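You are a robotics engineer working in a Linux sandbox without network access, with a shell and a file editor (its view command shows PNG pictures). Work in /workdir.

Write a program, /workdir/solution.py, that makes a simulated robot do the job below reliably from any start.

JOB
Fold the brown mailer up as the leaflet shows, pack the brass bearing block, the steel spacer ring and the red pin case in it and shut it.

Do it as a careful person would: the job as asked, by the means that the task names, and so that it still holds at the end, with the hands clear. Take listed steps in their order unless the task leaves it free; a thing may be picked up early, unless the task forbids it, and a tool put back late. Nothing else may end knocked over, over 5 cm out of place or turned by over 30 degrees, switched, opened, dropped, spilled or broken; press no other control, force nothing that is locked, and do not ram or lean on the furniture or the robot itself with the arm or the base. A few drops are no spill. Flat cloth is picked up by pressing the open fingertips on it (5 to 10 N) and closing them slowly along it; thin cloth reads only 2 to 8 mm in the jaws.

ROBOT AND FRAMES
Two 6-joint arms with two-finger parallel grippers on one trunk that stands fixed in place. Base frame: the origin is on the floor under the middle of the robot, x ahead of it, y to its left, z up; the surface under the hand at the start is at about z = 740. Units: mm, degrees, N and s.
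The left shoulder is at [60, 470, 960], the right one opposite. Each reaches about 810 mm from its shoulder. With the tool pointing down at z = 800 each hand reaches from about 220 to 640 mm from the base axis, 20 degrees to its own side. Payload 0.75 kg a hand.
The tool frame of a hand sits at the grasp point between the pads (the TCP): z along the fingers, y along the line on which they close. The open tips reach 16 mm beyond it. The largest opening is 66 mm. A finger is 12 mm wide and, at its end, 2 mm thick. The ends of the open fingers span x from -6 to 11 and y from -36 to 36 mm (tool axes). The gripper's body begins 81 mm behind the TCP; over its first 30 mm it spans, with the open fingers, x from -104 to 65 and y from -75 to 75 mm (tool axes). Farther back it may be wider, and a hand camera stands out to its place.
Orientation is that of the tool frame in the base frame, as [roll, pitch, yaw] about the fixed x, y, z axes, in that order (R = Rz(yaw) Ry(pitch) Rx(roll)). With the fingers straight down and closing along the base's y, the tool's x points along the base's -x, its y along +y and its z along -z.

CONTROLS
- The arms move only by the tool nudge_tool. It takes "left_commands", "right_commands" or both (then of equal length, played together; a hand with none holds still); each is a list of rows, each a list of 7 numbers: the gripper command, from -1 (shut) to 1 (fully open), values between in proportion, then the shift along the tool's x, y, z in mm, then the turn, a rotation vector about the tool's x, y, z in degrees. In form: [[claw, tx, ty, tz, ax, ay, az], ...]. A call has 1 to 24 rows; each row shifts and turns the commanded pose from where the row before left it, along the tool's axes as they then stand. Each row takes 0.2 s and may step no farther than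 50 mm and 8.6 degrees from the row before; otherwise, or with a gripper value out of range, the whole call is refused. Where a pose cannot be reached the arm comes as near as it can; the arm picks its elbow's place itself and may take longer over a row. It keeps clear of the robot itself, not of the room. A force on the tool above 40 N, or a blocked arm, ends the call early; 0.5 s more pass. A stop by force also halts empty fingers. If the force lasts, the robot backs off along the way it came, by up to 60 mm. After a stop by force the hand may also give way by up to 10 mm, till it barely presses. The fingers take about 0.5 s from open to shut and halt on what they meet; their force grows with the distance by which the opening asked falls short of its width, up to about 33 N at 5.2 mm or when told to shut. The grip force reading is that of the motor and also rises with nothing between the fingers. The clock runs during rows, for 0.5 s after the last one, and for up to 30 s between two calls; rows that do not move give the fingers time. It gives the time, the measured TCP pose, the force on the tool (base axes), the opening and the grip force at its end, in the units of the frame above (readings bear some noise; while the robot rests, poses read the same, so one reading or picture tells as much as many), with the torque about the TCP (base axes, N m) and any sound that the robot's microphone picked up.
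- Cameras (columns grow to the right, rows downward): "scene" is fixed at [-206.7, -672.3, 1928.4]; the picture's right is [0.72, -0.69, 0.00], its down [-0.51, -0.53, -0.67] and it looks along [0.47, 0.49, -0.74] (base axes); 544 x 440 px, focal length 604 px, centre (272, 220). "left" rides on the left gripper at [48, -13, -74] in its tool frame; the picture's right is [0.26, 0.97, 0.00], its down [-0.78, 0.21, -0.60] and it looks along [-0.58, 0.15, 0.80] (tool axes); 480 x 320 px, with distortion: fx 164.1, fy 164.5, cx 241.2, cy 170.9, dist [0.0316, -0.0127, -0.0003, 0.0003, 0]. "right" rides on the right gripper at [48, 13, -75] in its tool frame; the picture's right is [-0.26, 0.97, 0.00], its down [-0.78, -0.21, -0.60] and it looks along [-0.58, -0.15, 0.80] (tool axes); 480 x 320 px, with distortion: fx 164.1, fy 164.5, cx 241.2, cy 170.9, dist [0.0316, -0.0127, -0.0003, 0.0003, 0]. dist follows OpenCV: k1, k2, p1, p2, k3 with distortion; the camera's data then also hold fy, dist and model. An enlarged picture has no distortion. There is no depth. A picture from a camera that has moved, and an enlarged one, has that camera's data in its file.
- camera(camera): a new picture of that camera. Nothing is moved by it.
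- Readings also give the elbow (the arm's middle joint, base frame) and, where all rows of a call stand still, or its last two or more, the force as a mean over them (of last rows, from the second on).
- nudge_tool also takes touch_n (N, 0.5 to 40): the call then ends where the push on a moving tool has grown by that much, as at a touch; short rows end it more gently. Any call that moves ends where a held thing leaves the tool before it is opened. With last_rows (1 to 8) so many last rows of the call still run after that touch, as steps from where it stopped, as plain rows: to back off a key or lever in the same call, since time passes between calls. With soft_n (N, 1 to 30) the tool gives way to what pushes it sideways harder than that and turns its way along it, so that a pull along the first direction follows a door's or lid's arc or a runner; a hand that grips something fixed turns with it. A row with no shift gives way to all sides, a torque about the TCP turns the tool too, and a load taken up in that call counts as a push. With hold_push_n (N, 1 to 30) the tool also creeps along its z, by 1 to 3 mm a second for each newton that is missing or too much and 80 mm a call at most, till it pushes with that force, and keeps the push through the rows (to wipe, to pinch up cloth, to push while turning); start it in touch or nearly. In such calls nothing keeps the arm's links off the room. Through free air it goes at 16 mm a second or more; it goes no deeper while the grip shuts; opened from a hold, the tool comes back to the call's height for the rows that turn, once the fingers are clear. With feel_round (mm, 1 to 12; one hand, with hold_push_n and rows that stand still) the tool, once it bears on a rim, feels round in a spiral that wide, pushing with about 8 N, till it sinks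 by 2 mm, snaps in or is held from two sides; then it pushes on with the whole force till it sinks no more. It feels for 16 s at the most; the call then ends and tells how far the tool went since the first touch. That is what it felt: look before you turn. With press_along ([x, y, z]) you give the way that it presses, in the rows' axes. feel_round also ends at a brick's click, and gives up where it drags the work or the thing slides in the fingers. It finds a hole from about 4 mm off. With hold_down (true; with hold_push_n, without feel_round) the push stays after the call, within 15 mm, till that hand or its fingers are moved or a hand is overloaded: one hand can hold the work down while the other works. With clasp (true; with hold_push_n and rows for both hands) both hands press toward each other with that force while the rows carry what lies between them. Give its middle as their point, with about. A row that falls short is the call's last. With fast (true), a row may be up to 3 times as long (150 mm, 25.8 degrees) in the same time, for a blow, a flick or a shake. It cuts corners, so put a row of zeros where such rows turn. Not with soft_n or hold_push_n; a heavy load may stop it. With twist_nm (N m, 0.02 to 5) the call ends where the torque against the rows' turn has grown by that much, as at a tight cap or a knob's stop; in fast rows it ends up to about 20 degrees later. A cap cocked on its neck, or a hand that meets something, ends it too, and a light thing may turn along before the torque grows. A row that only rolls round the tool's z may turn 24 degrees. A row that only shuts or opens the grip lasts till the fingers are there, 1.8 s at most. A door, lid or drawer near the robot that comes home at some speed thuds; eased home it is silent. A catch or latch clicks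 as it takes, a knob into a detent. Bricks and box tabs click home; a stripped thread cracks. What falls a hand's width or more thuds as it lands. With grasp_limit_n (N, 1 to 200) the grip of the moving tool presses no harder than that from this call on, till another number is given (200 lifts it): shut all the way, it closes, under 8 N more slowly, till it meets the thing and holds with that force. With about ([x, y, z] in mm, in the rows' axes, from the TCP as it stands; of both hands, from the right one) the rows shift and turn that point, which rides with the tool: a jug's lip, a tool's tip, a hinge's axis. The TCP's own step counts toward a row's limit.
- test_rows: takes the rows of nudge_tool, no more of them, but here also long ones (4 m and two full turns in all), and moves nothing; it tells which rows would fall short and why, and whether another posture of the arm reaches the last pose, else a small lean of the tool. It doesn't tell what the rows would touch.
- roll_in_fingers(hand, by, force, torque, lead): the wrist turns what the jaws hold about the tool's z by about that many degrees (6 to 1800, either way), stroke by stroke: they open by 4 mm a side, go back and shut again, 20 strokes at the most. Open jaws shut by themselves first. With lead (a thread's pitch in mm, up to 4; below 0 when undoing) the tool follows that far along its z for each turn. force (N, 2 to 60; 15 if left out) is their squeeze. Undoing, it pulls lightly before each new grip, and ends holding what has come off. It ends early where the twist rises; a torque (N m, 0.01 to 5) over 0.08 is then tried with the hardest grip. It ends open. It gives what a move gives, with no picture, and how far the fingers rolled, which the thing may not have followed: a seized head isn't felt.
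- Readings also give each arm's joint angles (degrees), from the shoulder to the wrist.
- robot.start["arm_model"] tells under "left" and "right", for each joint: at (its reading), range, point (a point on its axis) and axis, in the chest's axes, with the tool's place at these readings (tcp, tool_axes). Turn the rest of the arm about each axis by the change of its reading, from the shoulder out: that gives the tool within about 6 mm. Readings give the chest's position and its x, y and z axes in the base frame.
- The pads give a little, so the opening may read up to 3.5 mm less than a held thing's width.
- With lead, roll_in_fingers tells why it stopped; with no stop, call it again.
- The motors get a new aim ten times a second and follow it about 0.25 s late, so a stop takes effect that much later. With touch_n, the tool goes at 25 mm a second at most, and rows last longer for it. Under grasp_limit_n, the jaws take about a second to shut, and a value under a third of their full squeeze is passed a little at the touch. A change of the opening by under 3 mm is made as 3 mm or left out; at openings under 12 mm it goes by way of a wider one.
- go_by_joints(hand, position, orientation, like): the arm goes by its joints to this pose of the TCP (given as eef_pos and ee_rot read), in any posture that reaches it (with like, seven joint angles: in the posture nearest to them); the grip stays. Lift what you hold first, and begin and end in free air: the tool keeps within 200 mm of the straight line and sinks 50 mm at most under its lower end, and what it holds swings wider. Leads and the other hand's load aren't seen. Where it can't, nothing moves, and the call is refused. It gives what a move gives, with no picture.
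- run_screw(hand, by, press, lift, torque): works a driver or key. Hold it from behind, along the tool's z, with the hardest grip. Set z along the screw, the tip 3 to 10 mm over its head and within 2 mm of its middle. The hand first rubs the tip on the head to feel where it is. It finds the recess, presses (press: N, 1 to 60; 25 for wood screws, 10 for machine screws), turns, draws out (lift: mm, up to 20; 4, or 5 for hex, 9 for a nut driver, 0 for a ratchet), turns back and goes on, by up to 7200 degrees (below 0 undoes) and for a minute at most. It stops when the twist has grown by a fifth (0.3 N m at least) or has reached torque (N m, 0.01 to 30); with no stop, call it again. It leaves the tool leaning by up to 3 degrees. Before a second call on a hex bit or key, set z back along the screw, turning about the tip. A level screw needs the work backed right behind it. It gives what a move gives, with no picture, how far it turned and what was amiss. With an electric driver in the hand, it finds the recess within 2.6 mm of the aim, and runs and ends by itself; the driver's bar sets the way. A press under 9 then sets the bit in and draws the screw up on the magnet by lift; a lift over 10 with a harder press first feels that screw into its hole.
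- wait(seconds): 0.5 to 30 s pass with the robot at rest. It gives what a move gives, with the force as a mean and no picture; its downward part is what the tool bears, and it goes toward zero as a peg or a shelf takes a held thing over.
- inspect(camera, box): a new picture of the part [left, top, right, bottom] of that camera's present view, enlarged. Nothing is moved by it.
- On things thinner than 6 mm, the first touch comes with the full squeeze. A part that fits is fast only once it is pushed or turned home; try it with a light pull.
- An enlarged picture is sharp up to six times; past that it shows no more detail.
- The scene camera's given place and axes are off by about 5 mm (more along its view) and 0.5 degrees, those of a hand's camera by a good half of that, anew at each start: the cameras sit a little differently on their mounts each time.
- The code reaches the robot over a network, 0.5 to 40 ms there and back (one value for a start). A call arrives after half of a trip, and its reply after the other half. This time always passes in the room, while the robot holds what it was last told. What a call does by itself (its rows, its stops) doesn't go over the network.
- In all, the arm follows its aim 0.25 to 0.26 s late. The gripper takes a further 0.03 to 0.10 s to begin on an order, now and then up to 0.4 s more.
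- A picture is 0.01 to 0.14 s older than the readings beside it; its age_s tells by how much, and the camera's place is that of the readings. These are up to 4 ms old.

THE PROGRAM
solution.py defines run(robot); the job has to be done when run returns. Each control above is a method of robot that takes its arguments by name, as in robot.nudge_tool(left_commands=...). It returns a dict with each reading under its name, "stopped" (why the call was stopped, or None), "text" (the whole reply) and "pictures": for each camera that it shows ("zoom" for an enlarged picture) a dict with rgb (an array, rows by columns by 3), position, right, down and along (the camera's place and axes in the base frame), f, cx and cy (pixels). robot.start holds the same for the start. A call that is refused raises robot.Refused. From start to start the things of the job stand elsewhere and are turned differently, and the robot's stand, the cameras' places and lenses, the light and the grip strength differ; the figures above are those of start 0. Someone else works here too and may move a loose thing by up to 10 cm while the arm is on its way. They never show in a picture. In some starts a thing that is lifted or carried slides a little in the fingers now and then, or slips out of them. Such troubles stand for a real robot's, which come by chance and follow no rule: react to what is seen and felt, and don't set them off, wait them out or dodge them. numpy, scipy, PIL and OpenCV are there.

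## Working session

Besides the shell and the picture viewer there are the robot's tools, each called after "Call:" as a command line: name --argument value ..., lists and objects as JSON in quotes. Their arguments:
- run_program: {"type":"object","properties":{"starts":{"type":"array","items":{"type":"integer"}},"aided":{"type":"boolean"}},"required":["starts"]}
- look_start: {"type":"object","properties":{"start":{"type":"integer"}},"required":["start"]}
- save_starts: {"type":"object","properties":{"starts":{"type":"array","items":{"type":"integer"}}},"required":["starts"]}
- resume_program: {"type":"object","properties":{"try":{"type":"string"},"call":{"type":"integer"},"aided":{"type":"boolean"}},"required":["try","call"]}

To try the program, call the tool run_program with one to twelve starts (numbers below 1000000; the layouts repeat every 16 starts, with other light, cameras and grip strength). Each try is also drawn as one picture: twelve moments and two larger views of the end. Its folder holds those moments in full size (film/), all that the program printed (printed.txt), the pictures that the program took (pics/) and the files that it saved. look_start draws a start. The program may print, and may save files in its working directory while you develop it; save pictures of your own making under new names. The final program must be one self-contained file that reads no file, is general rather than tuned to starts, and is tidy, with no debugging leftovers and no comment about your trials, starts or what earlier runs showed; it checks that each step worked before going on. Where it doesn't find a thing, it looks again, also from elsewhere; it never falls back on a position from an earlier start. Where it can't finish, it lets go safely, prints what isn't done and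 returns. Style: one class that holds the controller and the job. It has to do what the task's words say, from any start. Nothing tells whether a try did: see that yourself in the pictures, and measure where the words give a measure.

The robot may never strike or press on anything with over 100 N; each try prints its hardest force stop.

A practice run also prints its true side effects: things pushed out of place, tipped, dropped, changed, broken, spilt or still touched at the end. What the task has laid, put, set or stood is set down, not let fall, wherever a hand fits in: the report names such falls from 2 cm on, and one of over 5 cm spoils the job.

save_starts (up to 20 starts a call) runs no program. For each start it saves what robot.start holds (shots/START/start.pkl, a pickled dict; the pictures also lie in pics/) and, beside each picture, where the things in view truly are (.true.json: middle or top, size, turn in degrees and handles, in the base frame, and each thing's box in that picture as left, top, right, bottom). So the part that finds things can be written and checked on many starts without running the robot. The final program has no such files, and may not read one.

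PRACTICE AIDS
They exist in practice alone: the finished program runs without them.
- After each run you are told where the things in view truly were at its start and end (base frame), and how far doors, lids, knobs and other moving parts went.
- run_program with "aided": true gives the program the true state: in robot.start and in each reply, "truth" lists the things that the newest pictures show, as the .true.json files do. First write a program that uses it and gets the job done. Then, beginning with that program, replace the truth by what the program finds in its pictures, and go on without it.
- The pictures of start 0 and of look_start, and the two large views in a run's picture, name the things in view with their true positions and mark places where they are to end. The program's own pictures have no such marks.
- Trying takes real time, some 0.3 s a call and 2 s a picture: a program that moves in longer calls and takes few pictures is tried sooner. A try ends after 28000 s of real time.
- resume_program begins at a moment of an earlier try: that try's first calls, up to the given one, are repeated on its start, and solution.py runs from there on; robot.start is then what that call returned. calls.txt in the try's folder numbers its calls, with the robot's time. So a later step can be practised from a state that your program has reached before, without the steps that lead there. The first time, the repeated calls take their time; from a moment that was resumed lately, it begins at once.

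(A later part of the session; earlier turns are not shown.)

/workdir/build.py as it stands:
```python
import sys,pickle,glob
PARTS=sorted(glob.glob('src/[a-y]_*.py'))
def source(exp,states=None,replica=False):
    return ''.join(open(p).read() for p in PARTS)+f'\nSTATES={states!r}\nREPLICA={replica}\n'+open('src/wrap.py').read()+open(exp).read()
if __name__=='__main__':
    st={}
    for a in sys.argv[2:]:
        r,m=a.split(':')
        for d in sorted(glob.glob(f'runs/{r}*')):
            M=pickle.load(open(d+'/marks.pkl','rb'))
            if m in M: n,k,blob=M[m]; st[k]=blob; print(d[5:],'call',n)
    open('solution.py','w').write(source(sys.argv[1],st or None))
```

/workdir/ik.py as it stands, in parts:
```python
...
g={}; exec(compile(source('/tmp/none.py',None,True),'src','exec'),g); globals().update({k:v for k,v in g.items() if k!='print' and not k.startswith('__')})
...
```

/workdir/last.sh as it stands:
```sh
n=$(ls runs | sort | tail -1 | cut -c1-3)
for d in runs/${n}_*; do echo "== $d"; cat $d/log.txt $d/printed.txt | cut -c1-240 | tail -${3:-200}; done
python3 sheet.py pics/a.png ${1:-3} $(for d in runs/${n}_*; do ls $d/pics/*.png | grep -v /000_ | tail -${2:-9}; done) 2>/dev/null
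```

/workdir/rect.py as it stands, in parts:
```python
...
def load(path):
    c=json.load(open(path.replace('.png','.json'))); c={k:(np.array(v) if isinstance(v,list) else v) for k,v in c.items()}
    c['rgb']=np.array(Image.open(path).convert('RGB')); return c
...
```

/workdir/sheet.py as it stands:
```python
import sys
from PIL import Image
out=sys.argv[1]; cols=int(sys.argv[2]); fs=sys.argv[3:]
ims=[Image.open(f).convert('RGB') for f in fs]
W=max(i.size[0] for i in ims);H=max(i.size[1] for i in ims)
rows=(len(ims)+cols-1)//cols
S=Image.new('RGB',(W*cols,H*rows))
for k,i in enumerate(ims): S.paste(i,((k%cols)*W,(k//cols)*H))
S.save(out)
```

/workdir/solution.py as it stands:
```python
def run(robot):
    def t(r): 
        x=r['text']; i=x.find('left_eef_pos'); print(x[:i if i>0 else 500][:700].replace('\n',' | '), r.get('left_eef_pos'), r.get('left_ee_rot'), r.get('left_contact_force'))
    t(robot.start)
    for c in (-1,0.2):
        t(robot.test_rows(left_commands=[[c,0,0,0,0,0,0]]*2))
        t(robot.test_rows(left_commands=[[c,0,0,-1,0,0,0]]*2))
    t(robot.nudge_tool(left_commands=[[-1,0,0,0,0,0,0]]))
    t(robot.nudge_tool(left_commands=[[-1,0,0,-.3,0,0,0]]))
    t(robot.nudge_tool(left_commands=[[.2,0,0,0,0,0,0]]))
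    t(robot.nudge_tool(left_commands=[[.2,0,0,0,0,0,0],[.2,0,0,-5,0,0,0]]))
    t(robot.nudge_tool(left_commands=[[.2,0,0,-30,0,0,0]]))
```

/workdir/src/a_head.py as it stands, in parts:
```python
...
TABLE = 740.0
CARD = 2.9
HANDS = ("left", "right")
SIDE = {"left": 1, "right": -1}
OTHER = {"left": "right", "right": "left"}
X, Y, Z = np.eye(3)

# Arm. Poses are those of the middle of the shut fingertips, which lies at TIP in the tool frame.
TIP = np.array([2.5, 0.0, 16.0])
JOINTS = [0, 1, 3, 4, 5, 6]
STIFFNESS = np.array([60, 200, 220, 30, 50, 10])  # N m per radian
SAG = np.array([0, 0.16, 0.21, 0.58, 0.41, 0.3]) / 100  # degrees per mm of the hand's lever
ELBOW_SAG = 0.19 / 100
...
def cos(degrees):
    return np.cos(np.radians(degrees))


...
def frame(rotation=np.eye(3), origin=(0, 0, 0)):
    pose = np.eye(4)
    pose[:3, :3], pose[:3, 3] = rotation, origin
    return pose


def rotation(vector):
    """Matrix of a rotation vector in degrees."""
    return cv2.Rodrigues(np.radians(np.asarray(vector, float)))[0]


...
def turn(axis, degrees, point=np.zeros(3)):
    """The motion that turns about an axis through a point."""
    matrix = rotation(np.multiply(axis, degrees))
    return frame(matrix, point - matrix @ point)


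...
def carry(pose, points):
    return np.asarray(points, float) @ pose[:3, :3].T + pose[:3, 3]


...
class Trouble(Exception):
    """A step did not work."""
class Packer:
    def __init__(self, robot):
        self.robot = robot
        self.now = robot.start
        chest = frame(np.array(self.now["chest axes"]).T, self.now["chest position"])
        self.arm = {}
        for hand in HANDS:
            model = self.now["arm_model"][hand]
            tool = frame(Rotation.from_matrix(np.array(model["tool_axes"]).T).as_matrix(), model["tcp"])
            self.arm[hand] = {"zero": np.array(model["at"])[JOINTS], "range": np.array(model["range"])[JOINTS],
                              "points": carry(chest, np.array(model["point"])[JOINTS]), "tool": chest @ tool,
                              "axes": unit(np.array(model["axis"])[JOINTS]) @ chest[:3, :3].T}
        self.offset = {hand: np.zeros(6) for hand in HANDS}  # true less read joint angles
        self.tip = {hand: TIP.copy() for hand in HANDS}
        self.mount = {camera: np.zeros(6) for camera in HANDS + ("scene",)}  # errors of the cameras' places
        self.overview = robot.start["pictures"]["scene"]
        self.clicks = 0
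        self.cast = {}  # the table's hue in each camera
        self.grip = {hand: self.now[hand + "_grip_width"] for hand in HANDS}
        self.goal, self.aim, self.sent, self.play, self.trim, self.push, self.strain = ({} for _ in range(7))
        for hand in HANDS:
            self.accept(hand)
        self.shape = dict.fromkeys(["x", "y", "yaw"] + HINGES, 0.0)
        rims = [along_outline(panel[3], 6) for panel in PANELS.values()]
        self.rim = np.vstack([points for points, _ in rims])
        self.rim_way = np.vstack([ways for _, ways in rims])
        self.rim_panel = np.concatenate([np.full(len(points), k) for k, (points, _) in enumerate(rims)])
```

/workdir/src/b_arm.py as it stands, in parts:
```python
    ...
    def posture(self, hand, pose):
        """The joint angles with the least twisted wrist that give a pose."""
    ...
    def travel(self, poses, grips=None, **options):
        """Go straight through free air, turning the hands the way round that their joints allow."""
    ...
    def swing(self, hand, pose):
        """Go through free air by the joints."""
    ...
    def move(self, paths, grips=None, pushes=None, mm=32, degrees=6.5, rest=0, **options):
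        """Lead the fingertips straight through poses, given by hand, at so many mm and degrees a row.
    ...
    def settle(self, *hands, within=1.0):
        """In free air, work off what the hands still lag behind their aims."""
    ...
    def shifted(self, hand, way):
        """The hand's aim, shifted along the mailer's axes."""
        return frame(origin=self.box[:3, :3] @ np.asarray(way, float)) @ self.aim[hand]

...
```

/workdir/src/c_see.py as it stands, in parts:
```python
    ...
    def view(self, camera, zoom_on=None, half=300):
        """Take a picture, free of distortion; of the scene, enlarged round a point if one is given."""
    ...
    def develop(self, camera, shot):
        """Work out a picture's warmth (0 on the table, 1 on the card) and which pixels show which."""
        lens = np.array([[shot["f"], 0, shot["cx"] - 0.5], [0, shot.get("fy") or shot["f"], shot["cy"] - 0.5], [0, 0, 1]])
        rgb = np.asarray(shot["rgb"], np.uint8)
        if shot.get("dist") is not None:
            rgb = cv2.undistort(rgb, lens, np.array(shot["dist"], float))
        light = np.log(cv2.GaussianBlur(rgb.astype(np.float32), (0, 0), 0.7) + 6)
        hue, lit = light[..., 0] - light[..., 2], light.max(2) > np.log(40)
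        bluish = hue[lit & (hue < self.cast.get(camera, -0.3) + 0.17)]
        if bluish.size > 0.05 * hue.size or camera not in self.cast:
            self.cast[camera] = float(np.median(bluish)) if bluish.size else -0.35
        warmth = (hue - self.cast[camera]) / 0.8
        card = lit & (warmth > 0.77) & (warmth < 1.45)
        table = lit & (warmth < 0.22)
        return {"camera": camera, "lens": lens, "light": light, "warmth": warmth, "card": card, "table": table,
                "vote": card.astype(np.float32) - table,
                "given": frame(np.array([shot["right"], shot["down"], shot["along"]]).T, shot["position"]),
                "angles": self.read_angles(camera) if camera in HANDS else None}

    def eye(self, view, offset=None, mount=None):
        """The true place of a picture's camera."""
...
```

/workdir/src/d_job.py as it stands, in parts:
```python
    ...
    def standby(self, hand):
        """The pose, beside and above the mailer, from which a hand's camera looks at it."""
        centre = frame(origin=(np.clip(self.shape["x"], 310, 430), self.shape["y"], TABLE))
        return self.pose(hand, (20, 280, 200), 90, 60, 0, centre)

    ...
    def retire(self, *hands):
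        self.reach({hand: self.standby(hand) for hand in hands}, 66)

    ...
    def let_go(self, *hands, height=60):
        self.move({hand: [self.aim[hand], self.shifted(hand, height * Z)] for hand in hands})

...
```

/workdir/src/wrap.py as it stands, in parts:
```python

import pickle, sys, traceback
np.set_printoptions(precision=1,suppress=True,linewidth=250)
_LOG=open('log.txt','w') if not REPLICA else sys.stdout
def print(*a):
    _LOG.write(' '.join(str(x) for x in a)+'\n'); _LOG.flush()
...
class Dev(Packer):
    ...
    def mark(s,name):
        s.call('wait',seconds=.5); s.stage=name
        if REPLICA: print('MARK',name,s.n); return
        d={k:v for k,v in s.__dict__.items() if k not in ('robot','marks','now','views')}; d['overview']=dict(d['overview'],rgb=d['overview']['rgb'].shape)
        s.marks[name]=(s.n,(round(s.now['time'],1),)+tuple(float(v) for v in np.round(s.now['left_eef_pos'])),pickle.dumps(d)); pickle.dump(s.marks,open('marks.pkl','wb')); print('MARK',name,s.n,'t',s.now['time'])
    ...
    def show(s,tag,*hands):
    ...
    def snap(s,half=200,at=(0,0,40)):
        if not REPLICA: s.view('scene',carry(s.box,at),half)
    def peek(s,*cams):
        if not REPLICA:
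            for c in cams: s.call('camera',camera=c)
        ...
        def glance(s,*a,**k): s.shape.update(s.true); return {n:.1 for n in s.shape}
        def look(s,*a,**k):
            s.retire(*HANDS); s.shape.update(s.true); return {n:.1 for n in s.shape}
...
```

View /workdir/pics/a.png

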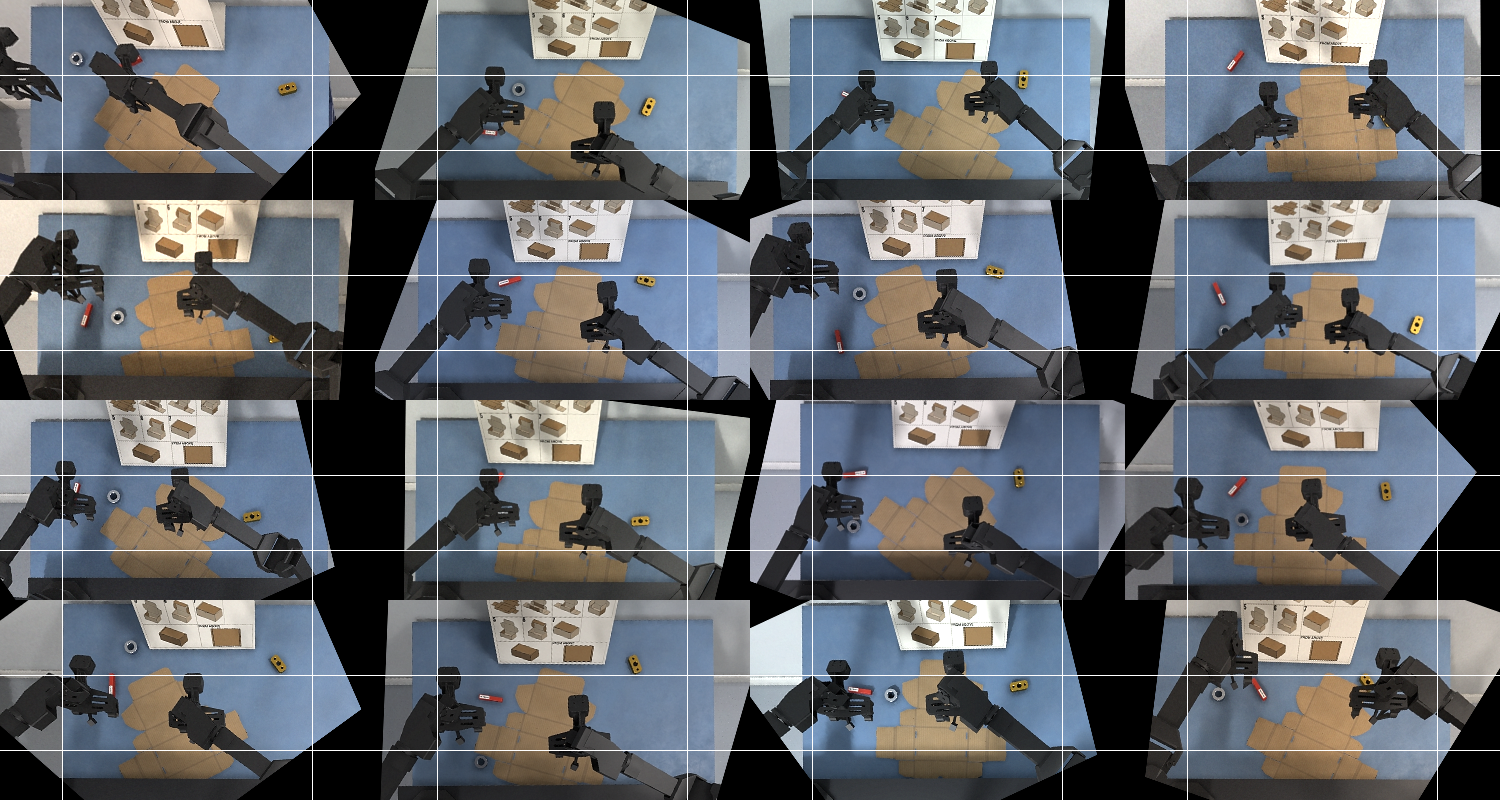

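```bash
cd /workdir; cat > src/e_pack.py <<'E'

    # --------------------------------------------------------------- packing

    def on_item(self, place, lean, tilt=0, height=0):
        """The pose that grips an item at a place; the wrist leans back along the item and tilts to its side."""
        x, y, yaw = place
        return (frame(rotation(yaw * Z), (x, y, TABLE + 5 + height)) @ turn(X, tilt) @ turn(Y, -lean)
                @ frame(np.diag([1.0, -1, -1])))

    def reaches(self, hand, *poses):
        """Whether the arm reaches poses with some room left in its joints."""
        try:
            found = np.array([self.posture(hand, pose) for pose in poses])
        except Trouble:
            return False
        low, high = self.arm[hand]["range"].T
        return np.minimum(found - low, high - found).min() > 6 and found[:, 2].min() > 14 and np.ptp(found, axis=0).max() < 60

    def choose_grip(self, hand, name):
        """The reachable way of gripping an item that is nearest to the one for packing: its turn, lean and tilt."""
        x, y, yaw = self.items[name]
        turns = range(0, 360, 20) if name == RING else (0, 180)
        ways = [(spin, lean, tilt) for spin in turns for lean in (LEAN, 0, -16, 30, -30)
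                for tilt in ((0,) if name == RING else (0, 10, -10, 20, -20))]
        for spin, lean, tilt in sorted(ways, key=lambda w: abs(w[1] - LEAN) + 5 * abs(w[2]) + cos(yaw + w[0] + 180 + 40 * SIDE[hand])):
            if self.reaches(hand, *(self.on_item((x, y, yaw + spin), lean, tilt, height) for height in (0, HOVER))):
                return spin, lean, tilt
        raise Trouble(f"the {name} is out of reach")

    def pick(self, hand, name):
        """Find an item and take it up; gives the grip's lean and tilt."""
        for _ in range(6):
            spin, lean, tilt = self.choose_grip(hand, name)
            planned = self.items[name] + (0, 0, spin)
            hover = self.on_item(planned, lean, tilt, HOVER)
            self.travel({hand: frame(origin=50 * Z) @ hover}, {hand: 66})
            self.move({hand: hover})
            self.locate(name, hand)
            place = self.items[name].copy()
            place[2] = planned[2] if name == RING else planned[2] + (place[2] - planned[2] + 90) % 180 - 90
            if np.abs(place - planned).max() > 20:
                self.let_go(hand, height=50)
                continue
            self.move({hand: self.on_item(place, lean, tilt, 24)})
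            self.settle(hand, within=1.5)
            self.move({hand: self.on_item(place, lean, tilt, 0.6 * abs(tilt))}, mm=12)
            self.show('down', hand)
            self.move({}, {hand: 0}, rest=3, grasp_limit_n=200)
            self.move({hand: self.on_item(place, lean, tilt, 22)}, mm=16)
            self.show('lifted', hand)
            if self.holds(hand, name):
                return lean, tilt
            self.move({hand: self.on_item(place, lean, tilt, 4)}, mm=16)
            self.move({hand: [self.aim[hand]] * 3 + [hover]}, {hand: 66})
            self.locate(name, hand)
            self.let_go(hand, height=50)
        raise Trouble(f"the {name} could not be picked up")

    def holds(self, hand, name):
        return -6 < self.now[hand + "_grip_width"] - ITEMS[name][1] < 6

    def put(self, hand, name, place, lean, tilt, floor, opening, above):
        """Set a held item down and leave it; tells whether it was still in the hand."""
        self.move({hand: self.on_item(place, lean, tilt, floor + 12)}, mm=24)
        self.move({hand: self.on_item(place, lean, tilt, floor - 1 + 0.3 * abs(tilt))}, mm=6)
        self.show('set', hand)
        held = self.holds(hand, name)
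        self.move({}, {hand: opening}, rest=1)
        self.swing(hand, self.on_item(place, lean, tilt, above)) if False else self.move({hand: self.on_item(place, lean, tilt, above)})
        self.items[name] = np.array(place, float)
        return held

    def park(self, hand, name, lean, tilt):
        """Set a held item down at the table's side, turned so that it can be packed from there."""
        others = [self.items[other][:2] for other in ITEMS if other != name]
        spots = [np.array([x, SIDE[hand] * 435]) for x in (470, 380, 550, 320)]
        spot = max(spots, key=lambda spot: min(120, *(np.linalg.norm(spot - other) for other in others)))
        yaw = self.aim[hand][:3, 1] @ np.array([X, -Y]).T
        yaw = np.degrees(np.arctan2(*yaw))
        place = min(([*spot, flip - 40 * SIDE[hand]] for flip in (0, 180)),
                    key=lambda place: abs(self.posture(hand, self.on_item(place, lean, tilt, 22))[5] - self.goal[hand][5]))
        self.travel({hand: self.on_item(place, lean, tilt, 28)})
        return self.put(hand, name, place, lean, tilt, 0, 66, HOVER)

    def pack(self, name, x, y):
        """Put an item on the mailer's floor."""
        hand = "left" if self.items[name][1] > self.shape["y"] else "right"
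        for _ in range(5):
            lean, tilt = self.pick(hand, name)
            if (lean, tilt) != (LEAN, 0):
                self.park(hand, name, lean, tilt)
                continue
            place = [*carry(self.box, (x, y, 0))[:2], self.shape["yaw"]]
            beside = [*carry(self.box, (x, 230 * SIDE[hand], 0))[:2], self.shape["yaw"]]
            self.travel({hand: self.on_item(beside, lean, 0, 40)})
            self.move({hand: [self.on_item(np.add(beside, (0, -50 * SIDE[hand], 0)), lean, 0, 96), self.on_item(place, lean, 0, 96)]})
            self.settle(hand, within=2)
            self.show('over', hand)
            held = self.put(hand, name, place, lean, 0, CARD, ITEMS[name][1] + 9, 100)
            self.show('out', hand)
            self.locate(name, hand)
            self.move({hand: self.on_item(beside, lean, 0, 110)})
            if held:
                return
        raise Trouble(f"the {name} is not packed")
E
python3 - <<'E'
s=open('src/a_head.py').read()
s=s.replace('''X, Y, Z = np.eye(3)
''','''X, Y, Z = np.eye(3)

RING, BLOCK, CASE = "steel spacer ring", "brass bearing block", "red pin case"
ITEMS = {RING: (50, 50, 16), BLOCK: (70, 34, 16), CASE: (92, 18, 18)}
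LEAN = 16  # of the hand, away from the lid, when it packs an item
HOVER = 55  # height from which a hand looks at an item
''')
s=s.replace("        self.clicks = 0\n","        self.clicks = 0\n        self.items = {}  # x, y and yaw of each\n")
open('src/a_head.py','w').write(s)
s=open('src/wrap.py').read()
s=s.replace("    if REPLICA:\n        def survey","""    def true_item(s,n): t=s.things[n]; return np.array([*t['centre'][:2],t['yaw']],float)
    def keep(s,view,tag):
        s.kept=s.__dict__.get('kept',0)+1
        pickle.dump(dict(tag=tag,camera=view['camera'],lens=view['lens'],rgb=view['rgb'],eye=s.eye(view),cast=s.cast[view['camera']],things=s.things,true=s.true),open(f'view{s.n:03d}.pkl','wb'))
    if TRUTH:
        def locate(s,name,hand=None):
            if hand: s.keep(s.view(hand),name)
            s.items[name]=s.true_item(name); t=s.things[name]; print('   item',name,carry(np.linalg.inv(s.box),t['centre']),t['centre'],t['yaw'],t['tilt'])
    if REPLICA:
        def survey""")
s=s.replace("import pickle, sys, traceback\n","import pickle, sys, traceback\nTRUTH=True\n")
open('src/wrap.py','w').write(s)
s=open('src/c_see.py').read()
s=s.replace('return {"camera": camera, "lens": lens,','return {"camera": camera, "rgb": rgb, "lens": lens,')
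open('src/c_see.py','w').write(s)
E
cat > dev/x4.py <<'E'
def experiment(b):
    b.peek('scene'); b.VERB=2
    for h in HANDS: b.swing(h,b.standby(h))
    b.glance(*HANDS,front=3,back=3,lid=4); b.show('all'); b.items={}
    b.keep(b.view('scene',(450,350,740),250),'left'); b.keep(b.view('scene',(450,-350,740),250),'right')
    for n in ITEMS: b.locate(n)
    b.pack(RING,-22,7); b.pack(CASE,5,54); b.retire('left'); b.pack(BLOCK,5,-45)
    b.look(front=3,back=3,lid=4); b.snap(); b.show('all')
    for n in ITEMS: b.locate(n)
    b.mark('K')
E
cat ik.py | head -30; cat > t.py <<'E'
import pickle,numpy as np,time
from build import PARTS
exec(''.join(open(p).read() for p in PARTS))
class R: start=pickle.load(open('shots/0/start.pkl','rb'))
b=Packer(R); b.shape.update(x=440,y=-5,yaw=1)
L=[[(541,-389,105),(658,450,159),(645,238,-63)],[(464,-342,156),(529,169,120),(362,301,-96)],[(581,-330,175),(439,245,-135),(506,344,64)],[(427,-286,-148),(440,223,-63),(658,313,143)],[(579,-313,-106),(508,331,115),(579,226,107)],[(598,-228,-108),(516,303,52),(330,385,-169)],[(637,-364,38),(700,220,75),(548,296,180)],[(647,-284,22),(267,323,-50),(517,284,82)],[(569,-214,-145),(520,371,-120),(541,213,-148)],[(580,-323,9),(387,333,88),(594,329,-83)]]
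for l in L:
    o=[];t=time.time()
    for n,p in zip((BLOCK,RING,CASE),l):
        b.items[n]=np.array(p,float); h='left' if p[1]>0 else 'right'
        try: g=b.choose_grip(h,n); o.append((g,b.posture(h,b.on_item(b.items[n]+(0,0,g[0]),*g[1:])).round().astype(int).tolist()))
        except Trouble as e: o.append(e)
    print(o,round(time.time()-t,1))
for h,x,y in (('left',-22,7),('left',5,54),('right',5,-45)):
  for z in (3,96): print(b.posture(h,b.on_item((450+x,y,0),16,0,z)).round())
E
python3 t.py
```

```text
"""dev: joint angles along pose lists"""
import pickle,numpy as np
from build import source
open('/tmp/none.py','w').write('')
g={}; exec(compile(source('/tmp/none.py',None,True),'src','exec'),g); globals().update({k:v for k,v in g.items() if k!='print' and not k.startswith('__')})
class R: start=pickle.load(open('shots/0/start.pkl','rb'))
b=Packer(R())
def first(hand,pose):
    heading=np.degrees(np.arctan2(abs(pose[1,3]-b.arm[hand]['points'][0,1]),pose[0,3]))
    f=[b.solve(hand,pose,np.array([heading,20,100,t,55,r])) for t in (0,70,-70) for r in (-100,0,100)]
    return min(f,key=lambda a:(a[1]>1)*1000+abs(a[0][3])+.3*abs(a[0][5])+500*(a[0][4]<0))[0]
def trace(hand,poses,tag=''):
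    q=first(hand,b.standby(hand)); last=b.standby(hand); print('--',tag,hand,q.round())
    for P in poses:
        worst=0;jump=0
        for k in range(1,13):
            q0=q; q,m=b.solve(hand,blend(last,P,k/12),q); worst=max(worst,m); jump=max(jump,np.abs(q-q0).max())
        last=P; print('  ',P[:3,3].round(),q.round(),f'MISS{worst:.0f}' if worst>1 else '',f'jump{jump:.0f}' if jump>15 else '')
[((0, 16, 0), [2, 45, 81, 18, 59, 67]), ((160, 16, 0), [-2, 55, 60, 14, 53, 130]), ((0, 30, 0), [14, 58, 60, 32, 46, 112])] 0.2
[((180, 16, 0), [24, 30, 114, -26, 28, -111]), ((220, 16, 0), [34, 45, 81, -6, 38, -161]), ((0, 16, 0), [19, 24, 126, 32, 31, 75])] 0.2
[((180, 16, 0), [18, 43, 86, -10, 37, -150]), ((80, 16, 0), [27, 30, 112, 18, 24, 136]), ((180, 16, 0), [8, 42, 87, 18, 57, 62])] 0.2
[((0, 16, 0), [27, 41, 89, -1, 66, -4]), ((20, 16, 0), [31, 31, 111, 8, 23, 161]), ((180, 16, 0), [12, 58, 55, 8, 53, 151])] 0.2
[((180, 16, 0), [11, 48, 76, 19, 50, 106]), ((200, 16, 0), [13, 34, 105, 18, 29, 134]), ((180, 16, 0), [20, 52, 68, 16, 52, 118])] 0.2
[((180, 16, 0), [19, 55, 61, 15, 55, 120]), ((260, 16, 0), [16, 36, 100, 16, 31, 135]), ((180, 16, 0), [25, 15, 146, -58, 11, -88])] 0.2
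[((0, 16, 0), [7, 51, 68, 11, 47, 143]), Trouble('the steel spacer ring is out of reach'), ((180, 16, 0), [22, 40, 92, -11, 33, -150])] 3.7
[((180, -16, 0), [17, 57, 57, 2, 51, -6]), ((340, 16, 0), [26, 12, 151, 68, 12, 69]), ((180, 16, 0), [15, 43, 86, 21, 51, 84])] 0.5
[((180, 16, 0), [26, 47, 77, 4, 40, 168]), ((80, 16, 0), [8, 34, 104, 17, 29, 134]), ((180, 16, 0), [34, 49, 74, -19, 52, -103])] 0.2
[((0, 30, 0), [18, 39, 100, -21, 12, -152]), ((240, 16, 0), [21, 20, 133, 16, 11, 153]), ((0, 16, 0), [9, 51, 68, 18, 57, 96])] 0.3
[  57.   56.   59.  -16.   58. -116.]
[  57.   48.   55.  -14.   68. -119.]
[  51.   51.   68.  -16.   52. -120.]
[  51.   43.   65.  -14.   63. -123.]
[  52.   53.   65.  -16.   53. -120.]
[  52.   44.   62.  -14.   64. -123.]
```

```bash
cd /workdir; python3 - <<'E'
s=open('src/e_pack.py').read()
s=s.replace("for lean in (LEAN, 0, -16, 30, -30)","for lean in (LEAN, 0, -16, 30, -30, 37, -37)")
s=s.replace("np.minimum(found - low, high - found).min() > 6 and found[:, 2].min() > 14 and np.ptp(found, axis=0).max() < 60","np.minimum(found - low, high - found).min() > 5 and found[:, 4].min() > 15 and np.ptp(found, axis=0).max() < 60")
s=s.replace("key=lambda w: abs(w[1] - LEAN) + 5 * abs(w[2]) + cos(yaw + w[0] + 180 + 40 * SIDE[hand])","key=lambda w: abs(w[1] - LEAN) / 2 + abs(w[1]) / 3 + 5 * abs(w[2]) - cos(yaw + w[0] + 90 * SIDE[hand])")
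s=s.replace("self.swing(hand, self.on_item(place, lean, tilt, above)) if False else self.move","self.move")
s=s.replace("""        yaw = self.aim[hand][:3, 1] @ np.array([X, -Y]).T
        yaw = np.degrees(np.arctan2(*yaw))
""","")
open('src/e_pack.py','w').write(s)
E
python3 t.py | head -10; python3 build.py dev/x4.py 041:J
```

```text
[((0, 16, 0), [2, 45, 81, 18, 59, 67]), ((140, 16, 0), [-3, 60, 51, 16, 63, 109]), ((0, 16, 0), [18, 64, 42, 13, 63, 130])] 0.2
[((0, 16, 0), [13, 41, 89, 11, 63, 31]), ((140, 16, 0), [27, 52, 67, 18, 58, 97]), ((0, 16, 0), [19, 24, 126, 32, 31, 75])] 0.1
[((180, 16, 0), [18, 43, 86, -10, 37, -150]), ((40, 16, 0), [23, 34, 104, 24, 39, 89]), ((180, 16, 0), [8, 42, 87, 18, 57, 62])] 0.2
[((0, 16, 0), [27, 41, 89, -1, 66, -4]), ((340, 16, 0), [26, 34, 104, 24, 35, 105]), ((180, 16, 0), [12, 58, 55, 8, 53, 151])] 0.2
[((180, 16, 0), [11, 48, 76, 19, 50, 106]), ((160, 16, 0), [10, 38, 95, 22, 44, 89]), ((180, 16, 0), [20, 52, 68, 16, 52, 118])] 0.1
[((180, 16, 0), [19, 55, 61, 15, 55, 120]), ((220, 16, 0), [13, 41, 91, 22, 47, 90]), ((0, 16, 0), [12, 25, 123, 9, 47, 17])] 0.1
[((0, 16, 0), [7, 51, 68, 11, 47, 143]), ((240, 37, 0), [16, 64, 51, 30, 36, 131]), ((0, 16, 0), [18, 62, 47, 5, 87, 17])] 3.0
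[((180, -16, 0), [17, 57, 57, 2, 51, -6]), ((320, 16, 0), [22, 14, 148, 52, 19, 63]), ((180, 16, 0), [15, 43, 86, 21, 51, 84])] 0.4
[((180, 16, 0), [26, 47, 77, 4, 40, 168]), ((20, 16, 0), [5, 41, 89, 20, 53, 72]), ((0, 16, 0), [23, 63, 46, 13, 81, 52])] 0.1
[((180, 0, 0), [16, 53, 64, 0, 64, 7]), ((180, 16, 0), [13, 25, 123, 31, 32, 75]), ((0, 16, 0), [9, 51, 68, 18, 57, 96])] 0.3
041_start0 call 361
```

```bash
cd /workdir; sed -i 's/cos(yaw + w\[0\] + 90 \* SIDE\[hand\])/cos(yaw + w[0] + 50 * SIDE[hand])/' src/e_pack.py; python3 build.py dev/x4.py 041:J
```

```text
041_start0 call 361
```

Call:
resume_program --try "041_start0" --call 361 --aided true

```text
start 0: the program ran to its end; ended at 605 s after 38 calls; force stops 1, the hardest at 41 N; side effects: sample tube is still touched; sample box left dust is still touched; picture: runs/043_start0/film.png
truly, at the start (base frame, mm): brown mailer middle [324.0, 143.0, 741.0], turned -124.0 degrees; brass bearing block middle [541.0, -389.0, 748.0], turned 105.0 degrees; brown mailer inside top [327.0, 141.0, 743.0], turned -124.0 degrees; steel spacer ring middle [658.0, 450.0, 748.0], turned 159.0 degrees; red pin case middle [645.0, 238.0, 749.0], turned -63.0 degrees; brown mailer right back ear middle [331.0, -26.0, 741.0], turned to 0.0 degrees (shut 90.0, open 0.0); brown mailer right lid wing middle [423.0, -76.0, 741.0], turned to 0.0 degrees (shut 90.0, open 0.0); brown mailer right outer wall middle [242.0, 23.0, 741.0], turned to -0.0 degrees (shut 90.0, open 0.0); brown mailer back wall middle [409.0, 85.0, 741.0], turned to -0.0 degrees (shut 90.0, open 0.0); brown mailer right wall top middle [219.0, -9.0, 741.0], turned to 0.0 degrees (shut 90.0, open 0.0); brown mailer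 lid middle [492.0, 28.0, 741.0], turned to -0.0 degrees (shut 90.0, open 0.0); brown mailer right inner wall middle [197.0, -42.0, 741.0], turned to 0.0 degrees (shut 90.0, open 0.0); brown mailer left front ear middle [316.0, 312.0, 741.0], turned to -0.0 degrees (shut 90.0, open 0.0); brown mailer left outer wall middle [406.0, 263.0, 741.0], turned to 0.0 degrees (shut 90.0, open 0.0); brown mailer left wall top middle [428.0, 296.0, 741.0], turned to 0.0 degrees (shut 90.0, open 0.0); brown mailer left inner wall middle [450.0, 328.0, 741.0], turned to 0.0 degrees (shut 90.0, open 0.0)
truly, at the end (base frame, mm): brown mailer middle [359.0, -80.0, 741.0], turned -71.0 degrees; brass bearing block middle [541.0, -389.0, 748.0], turned 105.0 degrees; brown mailer inside top [363.0, -78.0, 743.0], turned -71.0 degrees; steel spacer ring middle [346.0, -72.0, 751.0], turned -140.0 degrees; red pin case middle [442.0, 26.0, 829.0], turned -1.0 degrees; brown mailer left lid wing middle [355.0, 50.0, 874.0], turned to 12.0 degrees (shut 90.0, open 0.0); brown mailer left back ear middle [358.0, 31.0, 777.0], turned to 89.6 degrees (shut 90.0, open 0.0); brown mailer back wall middle [422.0, -58.0, 778.0], turned to 90.1 degrees (shut 90.0, open 0.0); brown mailer lid middle [401.0, -65.0, 876.0], turned to 19.7 degrees (shut 90.0, open 0.0); brown mailer left wall top middle [324.0, 19.0, 814.0], turned to 92.2 degrees (shut 90.0, open 0.0); brown mailer left inner wall middle [325.0, 16.0, 778.0], turned to 87.2 degrees (shut 90.0, open 0.0); brown mailer left outer wall middle [323.0, 23.0, 778.0], turned to 89.6 degrees (shut 90.0, open 0.0); brown mailer right lid wing middle [442.0, -183.0, 876.0], turned to 0.1 degrees (shut 90.0, open 0.0); brown mailer tuck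 flap middle [370.0, -76.0, 968.0], turned to 0.0 degrees (shut 90.0, open 0.0); brown mailer right wall top middle [394.0, -179.0, 815.0], turned to 90.3 degrees (shut 90.0, open 0.0); brown mailer front wall middle [296.0, -102.0, 778.0], turned to 89.5 degrees (shut 90.0, open 0.0)
truly, parts that move: brown mailer right back ear turns from 90 (shut) to 0 (open) degrees: 0 at the start, 0 to 89.6 on the way, 89.6 at the end; brown mailer right lid wing turns from 90 (shut) to 0 (open) degrees: 0 at the start, 0 to 0.1 on the way, 0.1 at the end; brown mailer right outer wall turns from 90 (shut) to 0 (open) degrees: -0 at the start, -0 to 89.7 on the way, 89.6 at the end; brown mailer back wall turns from 90 (shut) to 0 (open) degrees: -0 at the start, -0 to 91 on the way, 90.1 at the end; brown mailer right wall top turns from 90 (shut) to 0 (open) degrees: 0 at the start, 0 to 91.3 on the way, 90.3 at the end; brown mailer lid turns from 90 (shut) to 0 (open) degrees: -0 at the start, -0 to 19.7 on the way, 19.7 at the end; brown mailer right inner wall turns from 90 (shut) to 0 (open) degrees: 0 at the start, 0 to 98.9 on the way, 88.2 at the end; brown mailer left front ear turns from 90 (shut) to 0 (open) degrees: -0 at the start, -0 to 90 on the way, 89.6 at the end
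```

```bash
cd /workdir; bash last.sh 4 12
```

```text
== runs/043_start0
367 fit x 443(+4~0) y -3(+2~0) yaw 1(-0~0) F 91(+2~0) B 89(-0~0) lid 1(+1~1)
367 all       box(-4,-2,0) F89 B89 lfe90 lbe90 lw8 lO90 lT93 lI86 rfe90 rbe90 rO90 rT91 rI88
   item steel spacer ring [220.2 451.    8. ] [658.0, 450.0, 748.0] 159.0 0
   item brass bearing block [  94.1 -386.7    8. ] [541.0, -389.0, 748.0] 105.0 0
   item red pin case [204.9 239.1   9. ] [645.0, 238.0, 749.0] -63.0 0
   item steel spacer ring [220.2 451.    8. ] [658.0, 450.0, 748.0] 159.0 0
375 down      l[219 451  2] e[-0.9 -0.1 -3.2] f[-4 1 3] g66 q[-1 56 60 12 53 132] box(-4,-2,0) 
377 lifted    l[218 451 24] e[-1.7 0.5 -3.3] f[14 0 -7] g49 q[-1 54 60 11 56 133] box(-4,-2,0) 
381 over      l[-21  6 102] e[0.7 -1.1 0.9] f[-9 13 -2] g49 q[58 48 54 -17 70 -115] box(-4,-2,0) 
383 set       l[-23  9  5] e[-0.6 2.2 -2.1] f[-3 6 4] g49 q[58 56 60 -18 58 -111] box(-7,-2,0) 
385 out       l[-20  6 107] e[2. -0.9 2.3] f[1 -1 -5] g59 q[58 48 55 -17 69 -116] box(-8,-2,0) 
   item steel spacer ring [-26.7   9.6  11. ] [416.0, 6.0, 751.0] -159.0 0
   item red pin case [204.9 239.1   9. ] [645.0, 238.0, 749.0] -63.0 0
393 down      l[204 240  2] e[-0.9 1.3 -2.6] f[-9 2 2] g66 q[18 65 42 11 63 133] box(-8,-2,0) 
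395 lifted    l[202 240 23] e[-2.8 1.3 -3.9] f[3 -1 -6] g17 q[18 63 42 11 66 133] box(-8,-2,0) 
398 over      l[6 55 101] e[0.6 1.1 -0.2] f[-7 9 0] g17 q[53 42 66 -16 63 -120] box(-92,-65,23) B91 lid4 lw12
STOPPED stopped in row 4 (left hand): the force on the tool passed its limit at 41 N (the readings are from after the stop); the commanded pose is now the mea
   NOTE 399 stops so far 1, the hardest at 41 N
Traceback (most recent call last):
  File "solution.py", line 1095, in run
    try: experiment(b)
         ~~~~~~~~~~^^^
  File "solution.py", line 1105, in experiment
    b.pack(RING,-22,7); b.pack(CASE,5,54); b.retire('left'); b.pack(BLOCK,5,-45)
                        ~~~~~~^^^^^^^^^^^
  File "solution.py", line 1000, in pack
    held = self.put(hand, name, place, lean, 0, CARD, ITEMS[name][1] + 9, 100)
  File "solution.py", line 967, in put
    self.move({hand: self.on_item(place, lean, tilt, floor + 12)}, mm=24)
    ~~~~~~~~~^^^^^^^^^^^^^^^^^^^^^^^^^^^^^^^^^^^^^^^^^^^^^^^^^^^^^^^^^^^^
  File "solution.py", line 296, in move
    raise Trouble(f"a move was stopped: {stop}")
<run_path>.Trouble: a move was stopped: stopped in row 4 (left hand): the force on the tool passed its limit at 41 N (the readings are from after the stop); the commanded pose is now the measured one

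time 604.8
```

View /workdir/pics/a.png

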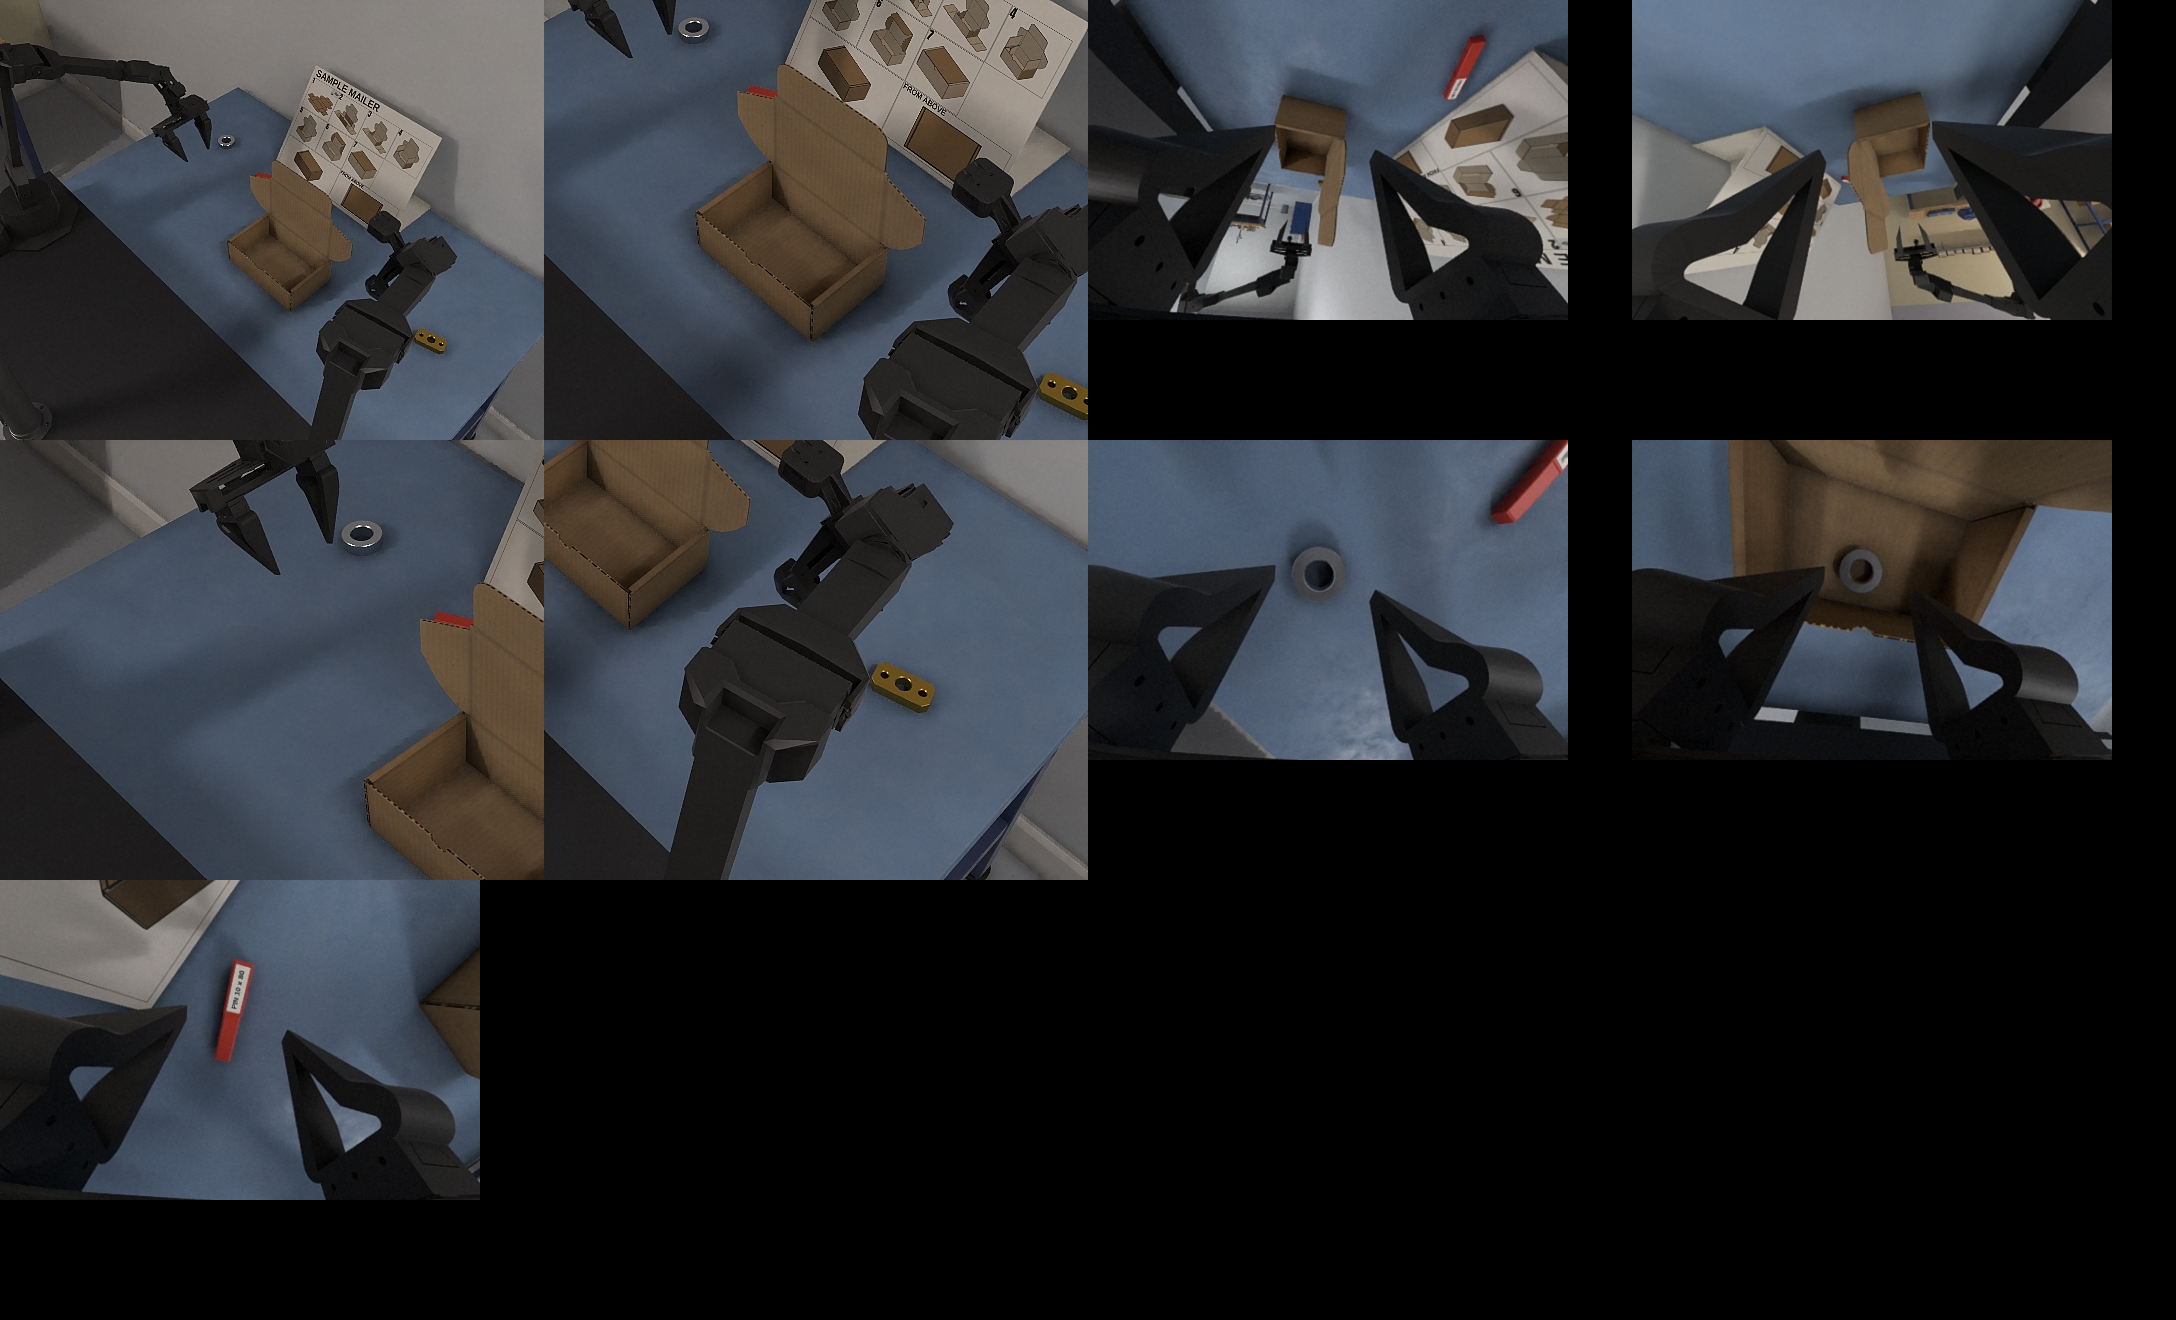

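```bash
cd /workdir; python3 - <<'E'
s=open('src/e_pack.py').read()
a=s.index("            place = [*carry(self.box, (x, y, 0))[:2]"); b=s.index("            self.settle(hand, within=2)\n            self.show('over'")
s=s[:a]+'''            def over(x, y, height):
                return self.on_item([*carry(self.box, (x, y, 0))[:2], self.shape["yaw"]], LEAN, 0, height)

            s, place = SIDE[hand], [*carry(self.box, (x, y, 0))[:2], self.shape["yaw"]]
            self.move({hand: self.shifted(hand, s * Y * max(0, 340 - s * (self.aim[hand][1, 3] - self.shape["y"])))})
            self.travel({hand: over(x - 10, 330 * s, 30)})
            self.move({hand: [over(x - 14, 250 * s, 40), over(x - 14, 180 * s, 96), over(x - 14, y, 96), over(x, y, 96)]})
'''+s[b:]
s=s.replace("self.move({hand: self.on_item(beside, lean, 0, 110)})","self.move({hand: [over(x - 14, y, 110), over(x - 14, 300 * s, 110)]}, mm=42)")
open('src/e_pack.py','w').write(s)
E
python3 build.py dev/x4.py 041:J
```

```text
041_start0 call 361
```

Call:
resume_program --try "041_start0" --call 361 --aided true

```text
start 0: the program ran to its end; ended at 664 s after 83 calls; force stops 0; side effects: none; picture: runs/044_start0/film.png
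truly, at the start (base frame, mm): brown mailer middle [324.0, 143.0, 741.0], turned -124.0 degrees; brass bearing block middle [541.0, -389.0, 748.0], turned 105.0 degrees; brown mailer inside top [327.0, 141.0, 743.0], turned -124.0 degrees; steel spacer ring middle [658.0, 450.0, 748.0], turned 159.0 degrees; red pin case middle [645.0, 238.0, 749.0], turned -63.0 degrees; brown mailer right back ear middle [331.0, -26.0, 741.0], turned to 0.0 degrees (shut 90.0, open 0.0); brown mailer right lid wing middle [423.0, -76.0, 741.0], turned to 0.0 degrees (shut 90.0, open 0.0); brown mailer right outer wall middle [242.0, 23.0, 741.0], turned to -0.0 degrees (shut 90.0, open 0.0); brown mailer back wall middle [409.0, 85.0, 741.0], turned to -0.0 degrees (shut 90.0, open 0.0); brown mailer right wall top middle [219.0, -9.0, 741.0], turned to 0.0 degrees (shut 90.0, open 0.0); brown mailer lid middle [492.0, 28.0, 741.0], turned to -0.0 degrees (shut 90.0, open 0.0); brown mailer right inner wall middle [197.0, -42.0, 741.0], turned to 0.0 degrees (shut 90.0, open 0.0); brown mailer left front ear middle [316.0, 312.0, 741.0], turned to -0.0 degrees (shut 90.0, open 0.0); brown mailer left outer wall middle [406.0, 263.0, 741.0], turned to 0.0 degrees (shut 90.0, open 0.0); brown mailer left wall top middle [428.0, 296.0, 741.0], turned to 0.0 degrees (shut 90.0, open 0.0); brown mailer left inner wall middle [450.0, 328.0, 741.0], turned to 0.0 degrees (shut 90.0, open 0.0)
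truly, at the end (base frame, mm): brown mailer middle [436.0, -5.0, 741.0], turned -89.0 degrees; brass bearing block middle [444.0, -45.0, 751.0], turned 0.0 degrees; brown mailer inside top [440.0, -5.0, 743.0], turned -89.0 degrees; steel spacer ring middle [416.0, 4.0, 751.0], turned -158.0 degrees; red pin case middle [442.0, 53.0, 752.0], turned 1.0 degrees; brown mailer left lid wing middle [498.0, 120.0, 880.0], turned to 7.9 degrees (shut 90.0, open 0.0); brown mailer right lid wing middle [506.0, -128.0, 880.0], turned to 0.1 degrees (shut 90.0, open 0.0); brown mailer left wall top middle [434.0, 101.0, 814.0], turned to 93.1 degrees (shut 90.0, open 0.0); brown mailer right wall top middle [437.0, -110.0, 814.0], turned to 91.2 degrees (shut 90.0, open 0.0); brown mailer left outer wall middle [434.0, 104.0, 778.0], turned to 89.6 degrees (shut 90.0, open 0.0); brown mailer right outer wall middle [437.0, -113.0, 778.0], turned to 89.6 degrees (shut 90.0, open 0.0); brown mailer left inner wall middle [435.0, 97.0, 778.0], turned to 86.3 degrees (shut 90.0, open 0.0); brown mailer right inner wall middle [437.0, -106.0, 778.0], turned to 88.2 degrees (shut 90.0, open 0.0); brown mailer right front ear middle [400.0, -110.0, 777.0], turned to 89.6 degrees (shut 90.0, open 0.0); brown mailer tuck flap middle [505.0, -4.0, 977.0], turned to 0.0 degrees (shut 90.0, open 0.0); brown mailer lid middle [504.0, -4.0, 879.0], turned to 0.4 degrees (shut 90.0, open 0.0)
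truly, parts that move: brown mailer right back ear turns from 90 (shut) to 0 (open) degrees: 0 at the start, 0 to 89.6 on the way, 89.6 at the end; brown mailer right lid wing turns from 90 (shut) to 0 (open) degrees: 0 at the start, 0 to 0.1 on the way, 0.1 at the end; brown mailer right outer wall turns from 90 (shut) to 0 (open) degrees: -0 at the start, -0 to 89.6 on the way, 89.6 at the end; brown mailer back wall turns from 90 (shut) to 0 (open) degrees: -0 at the start, -0 to 89.2 on the way, 89.2 at the end; brown mailer right wall top turns from 90 (shut) to 0 (open) degrees: 0 at the start, 0 to 91.3 on the way, 91.2 at the end; brown mailer lid turns from 90 (shut) to 0 (open) degrees: -0 at the start, -0 to 0.6 on the way, 0.4 at the end; brown mailer right inner wall turns from 90 (shut) to 0 (open) degrees: 0 at the start, 0 to 88.2 on the way, 88.2 at the end; brown mailer left front ear turns from 90 (shut) to 0 (open) degrees: -0 at the start, -0 to -0 on the way, -0 at the end
```

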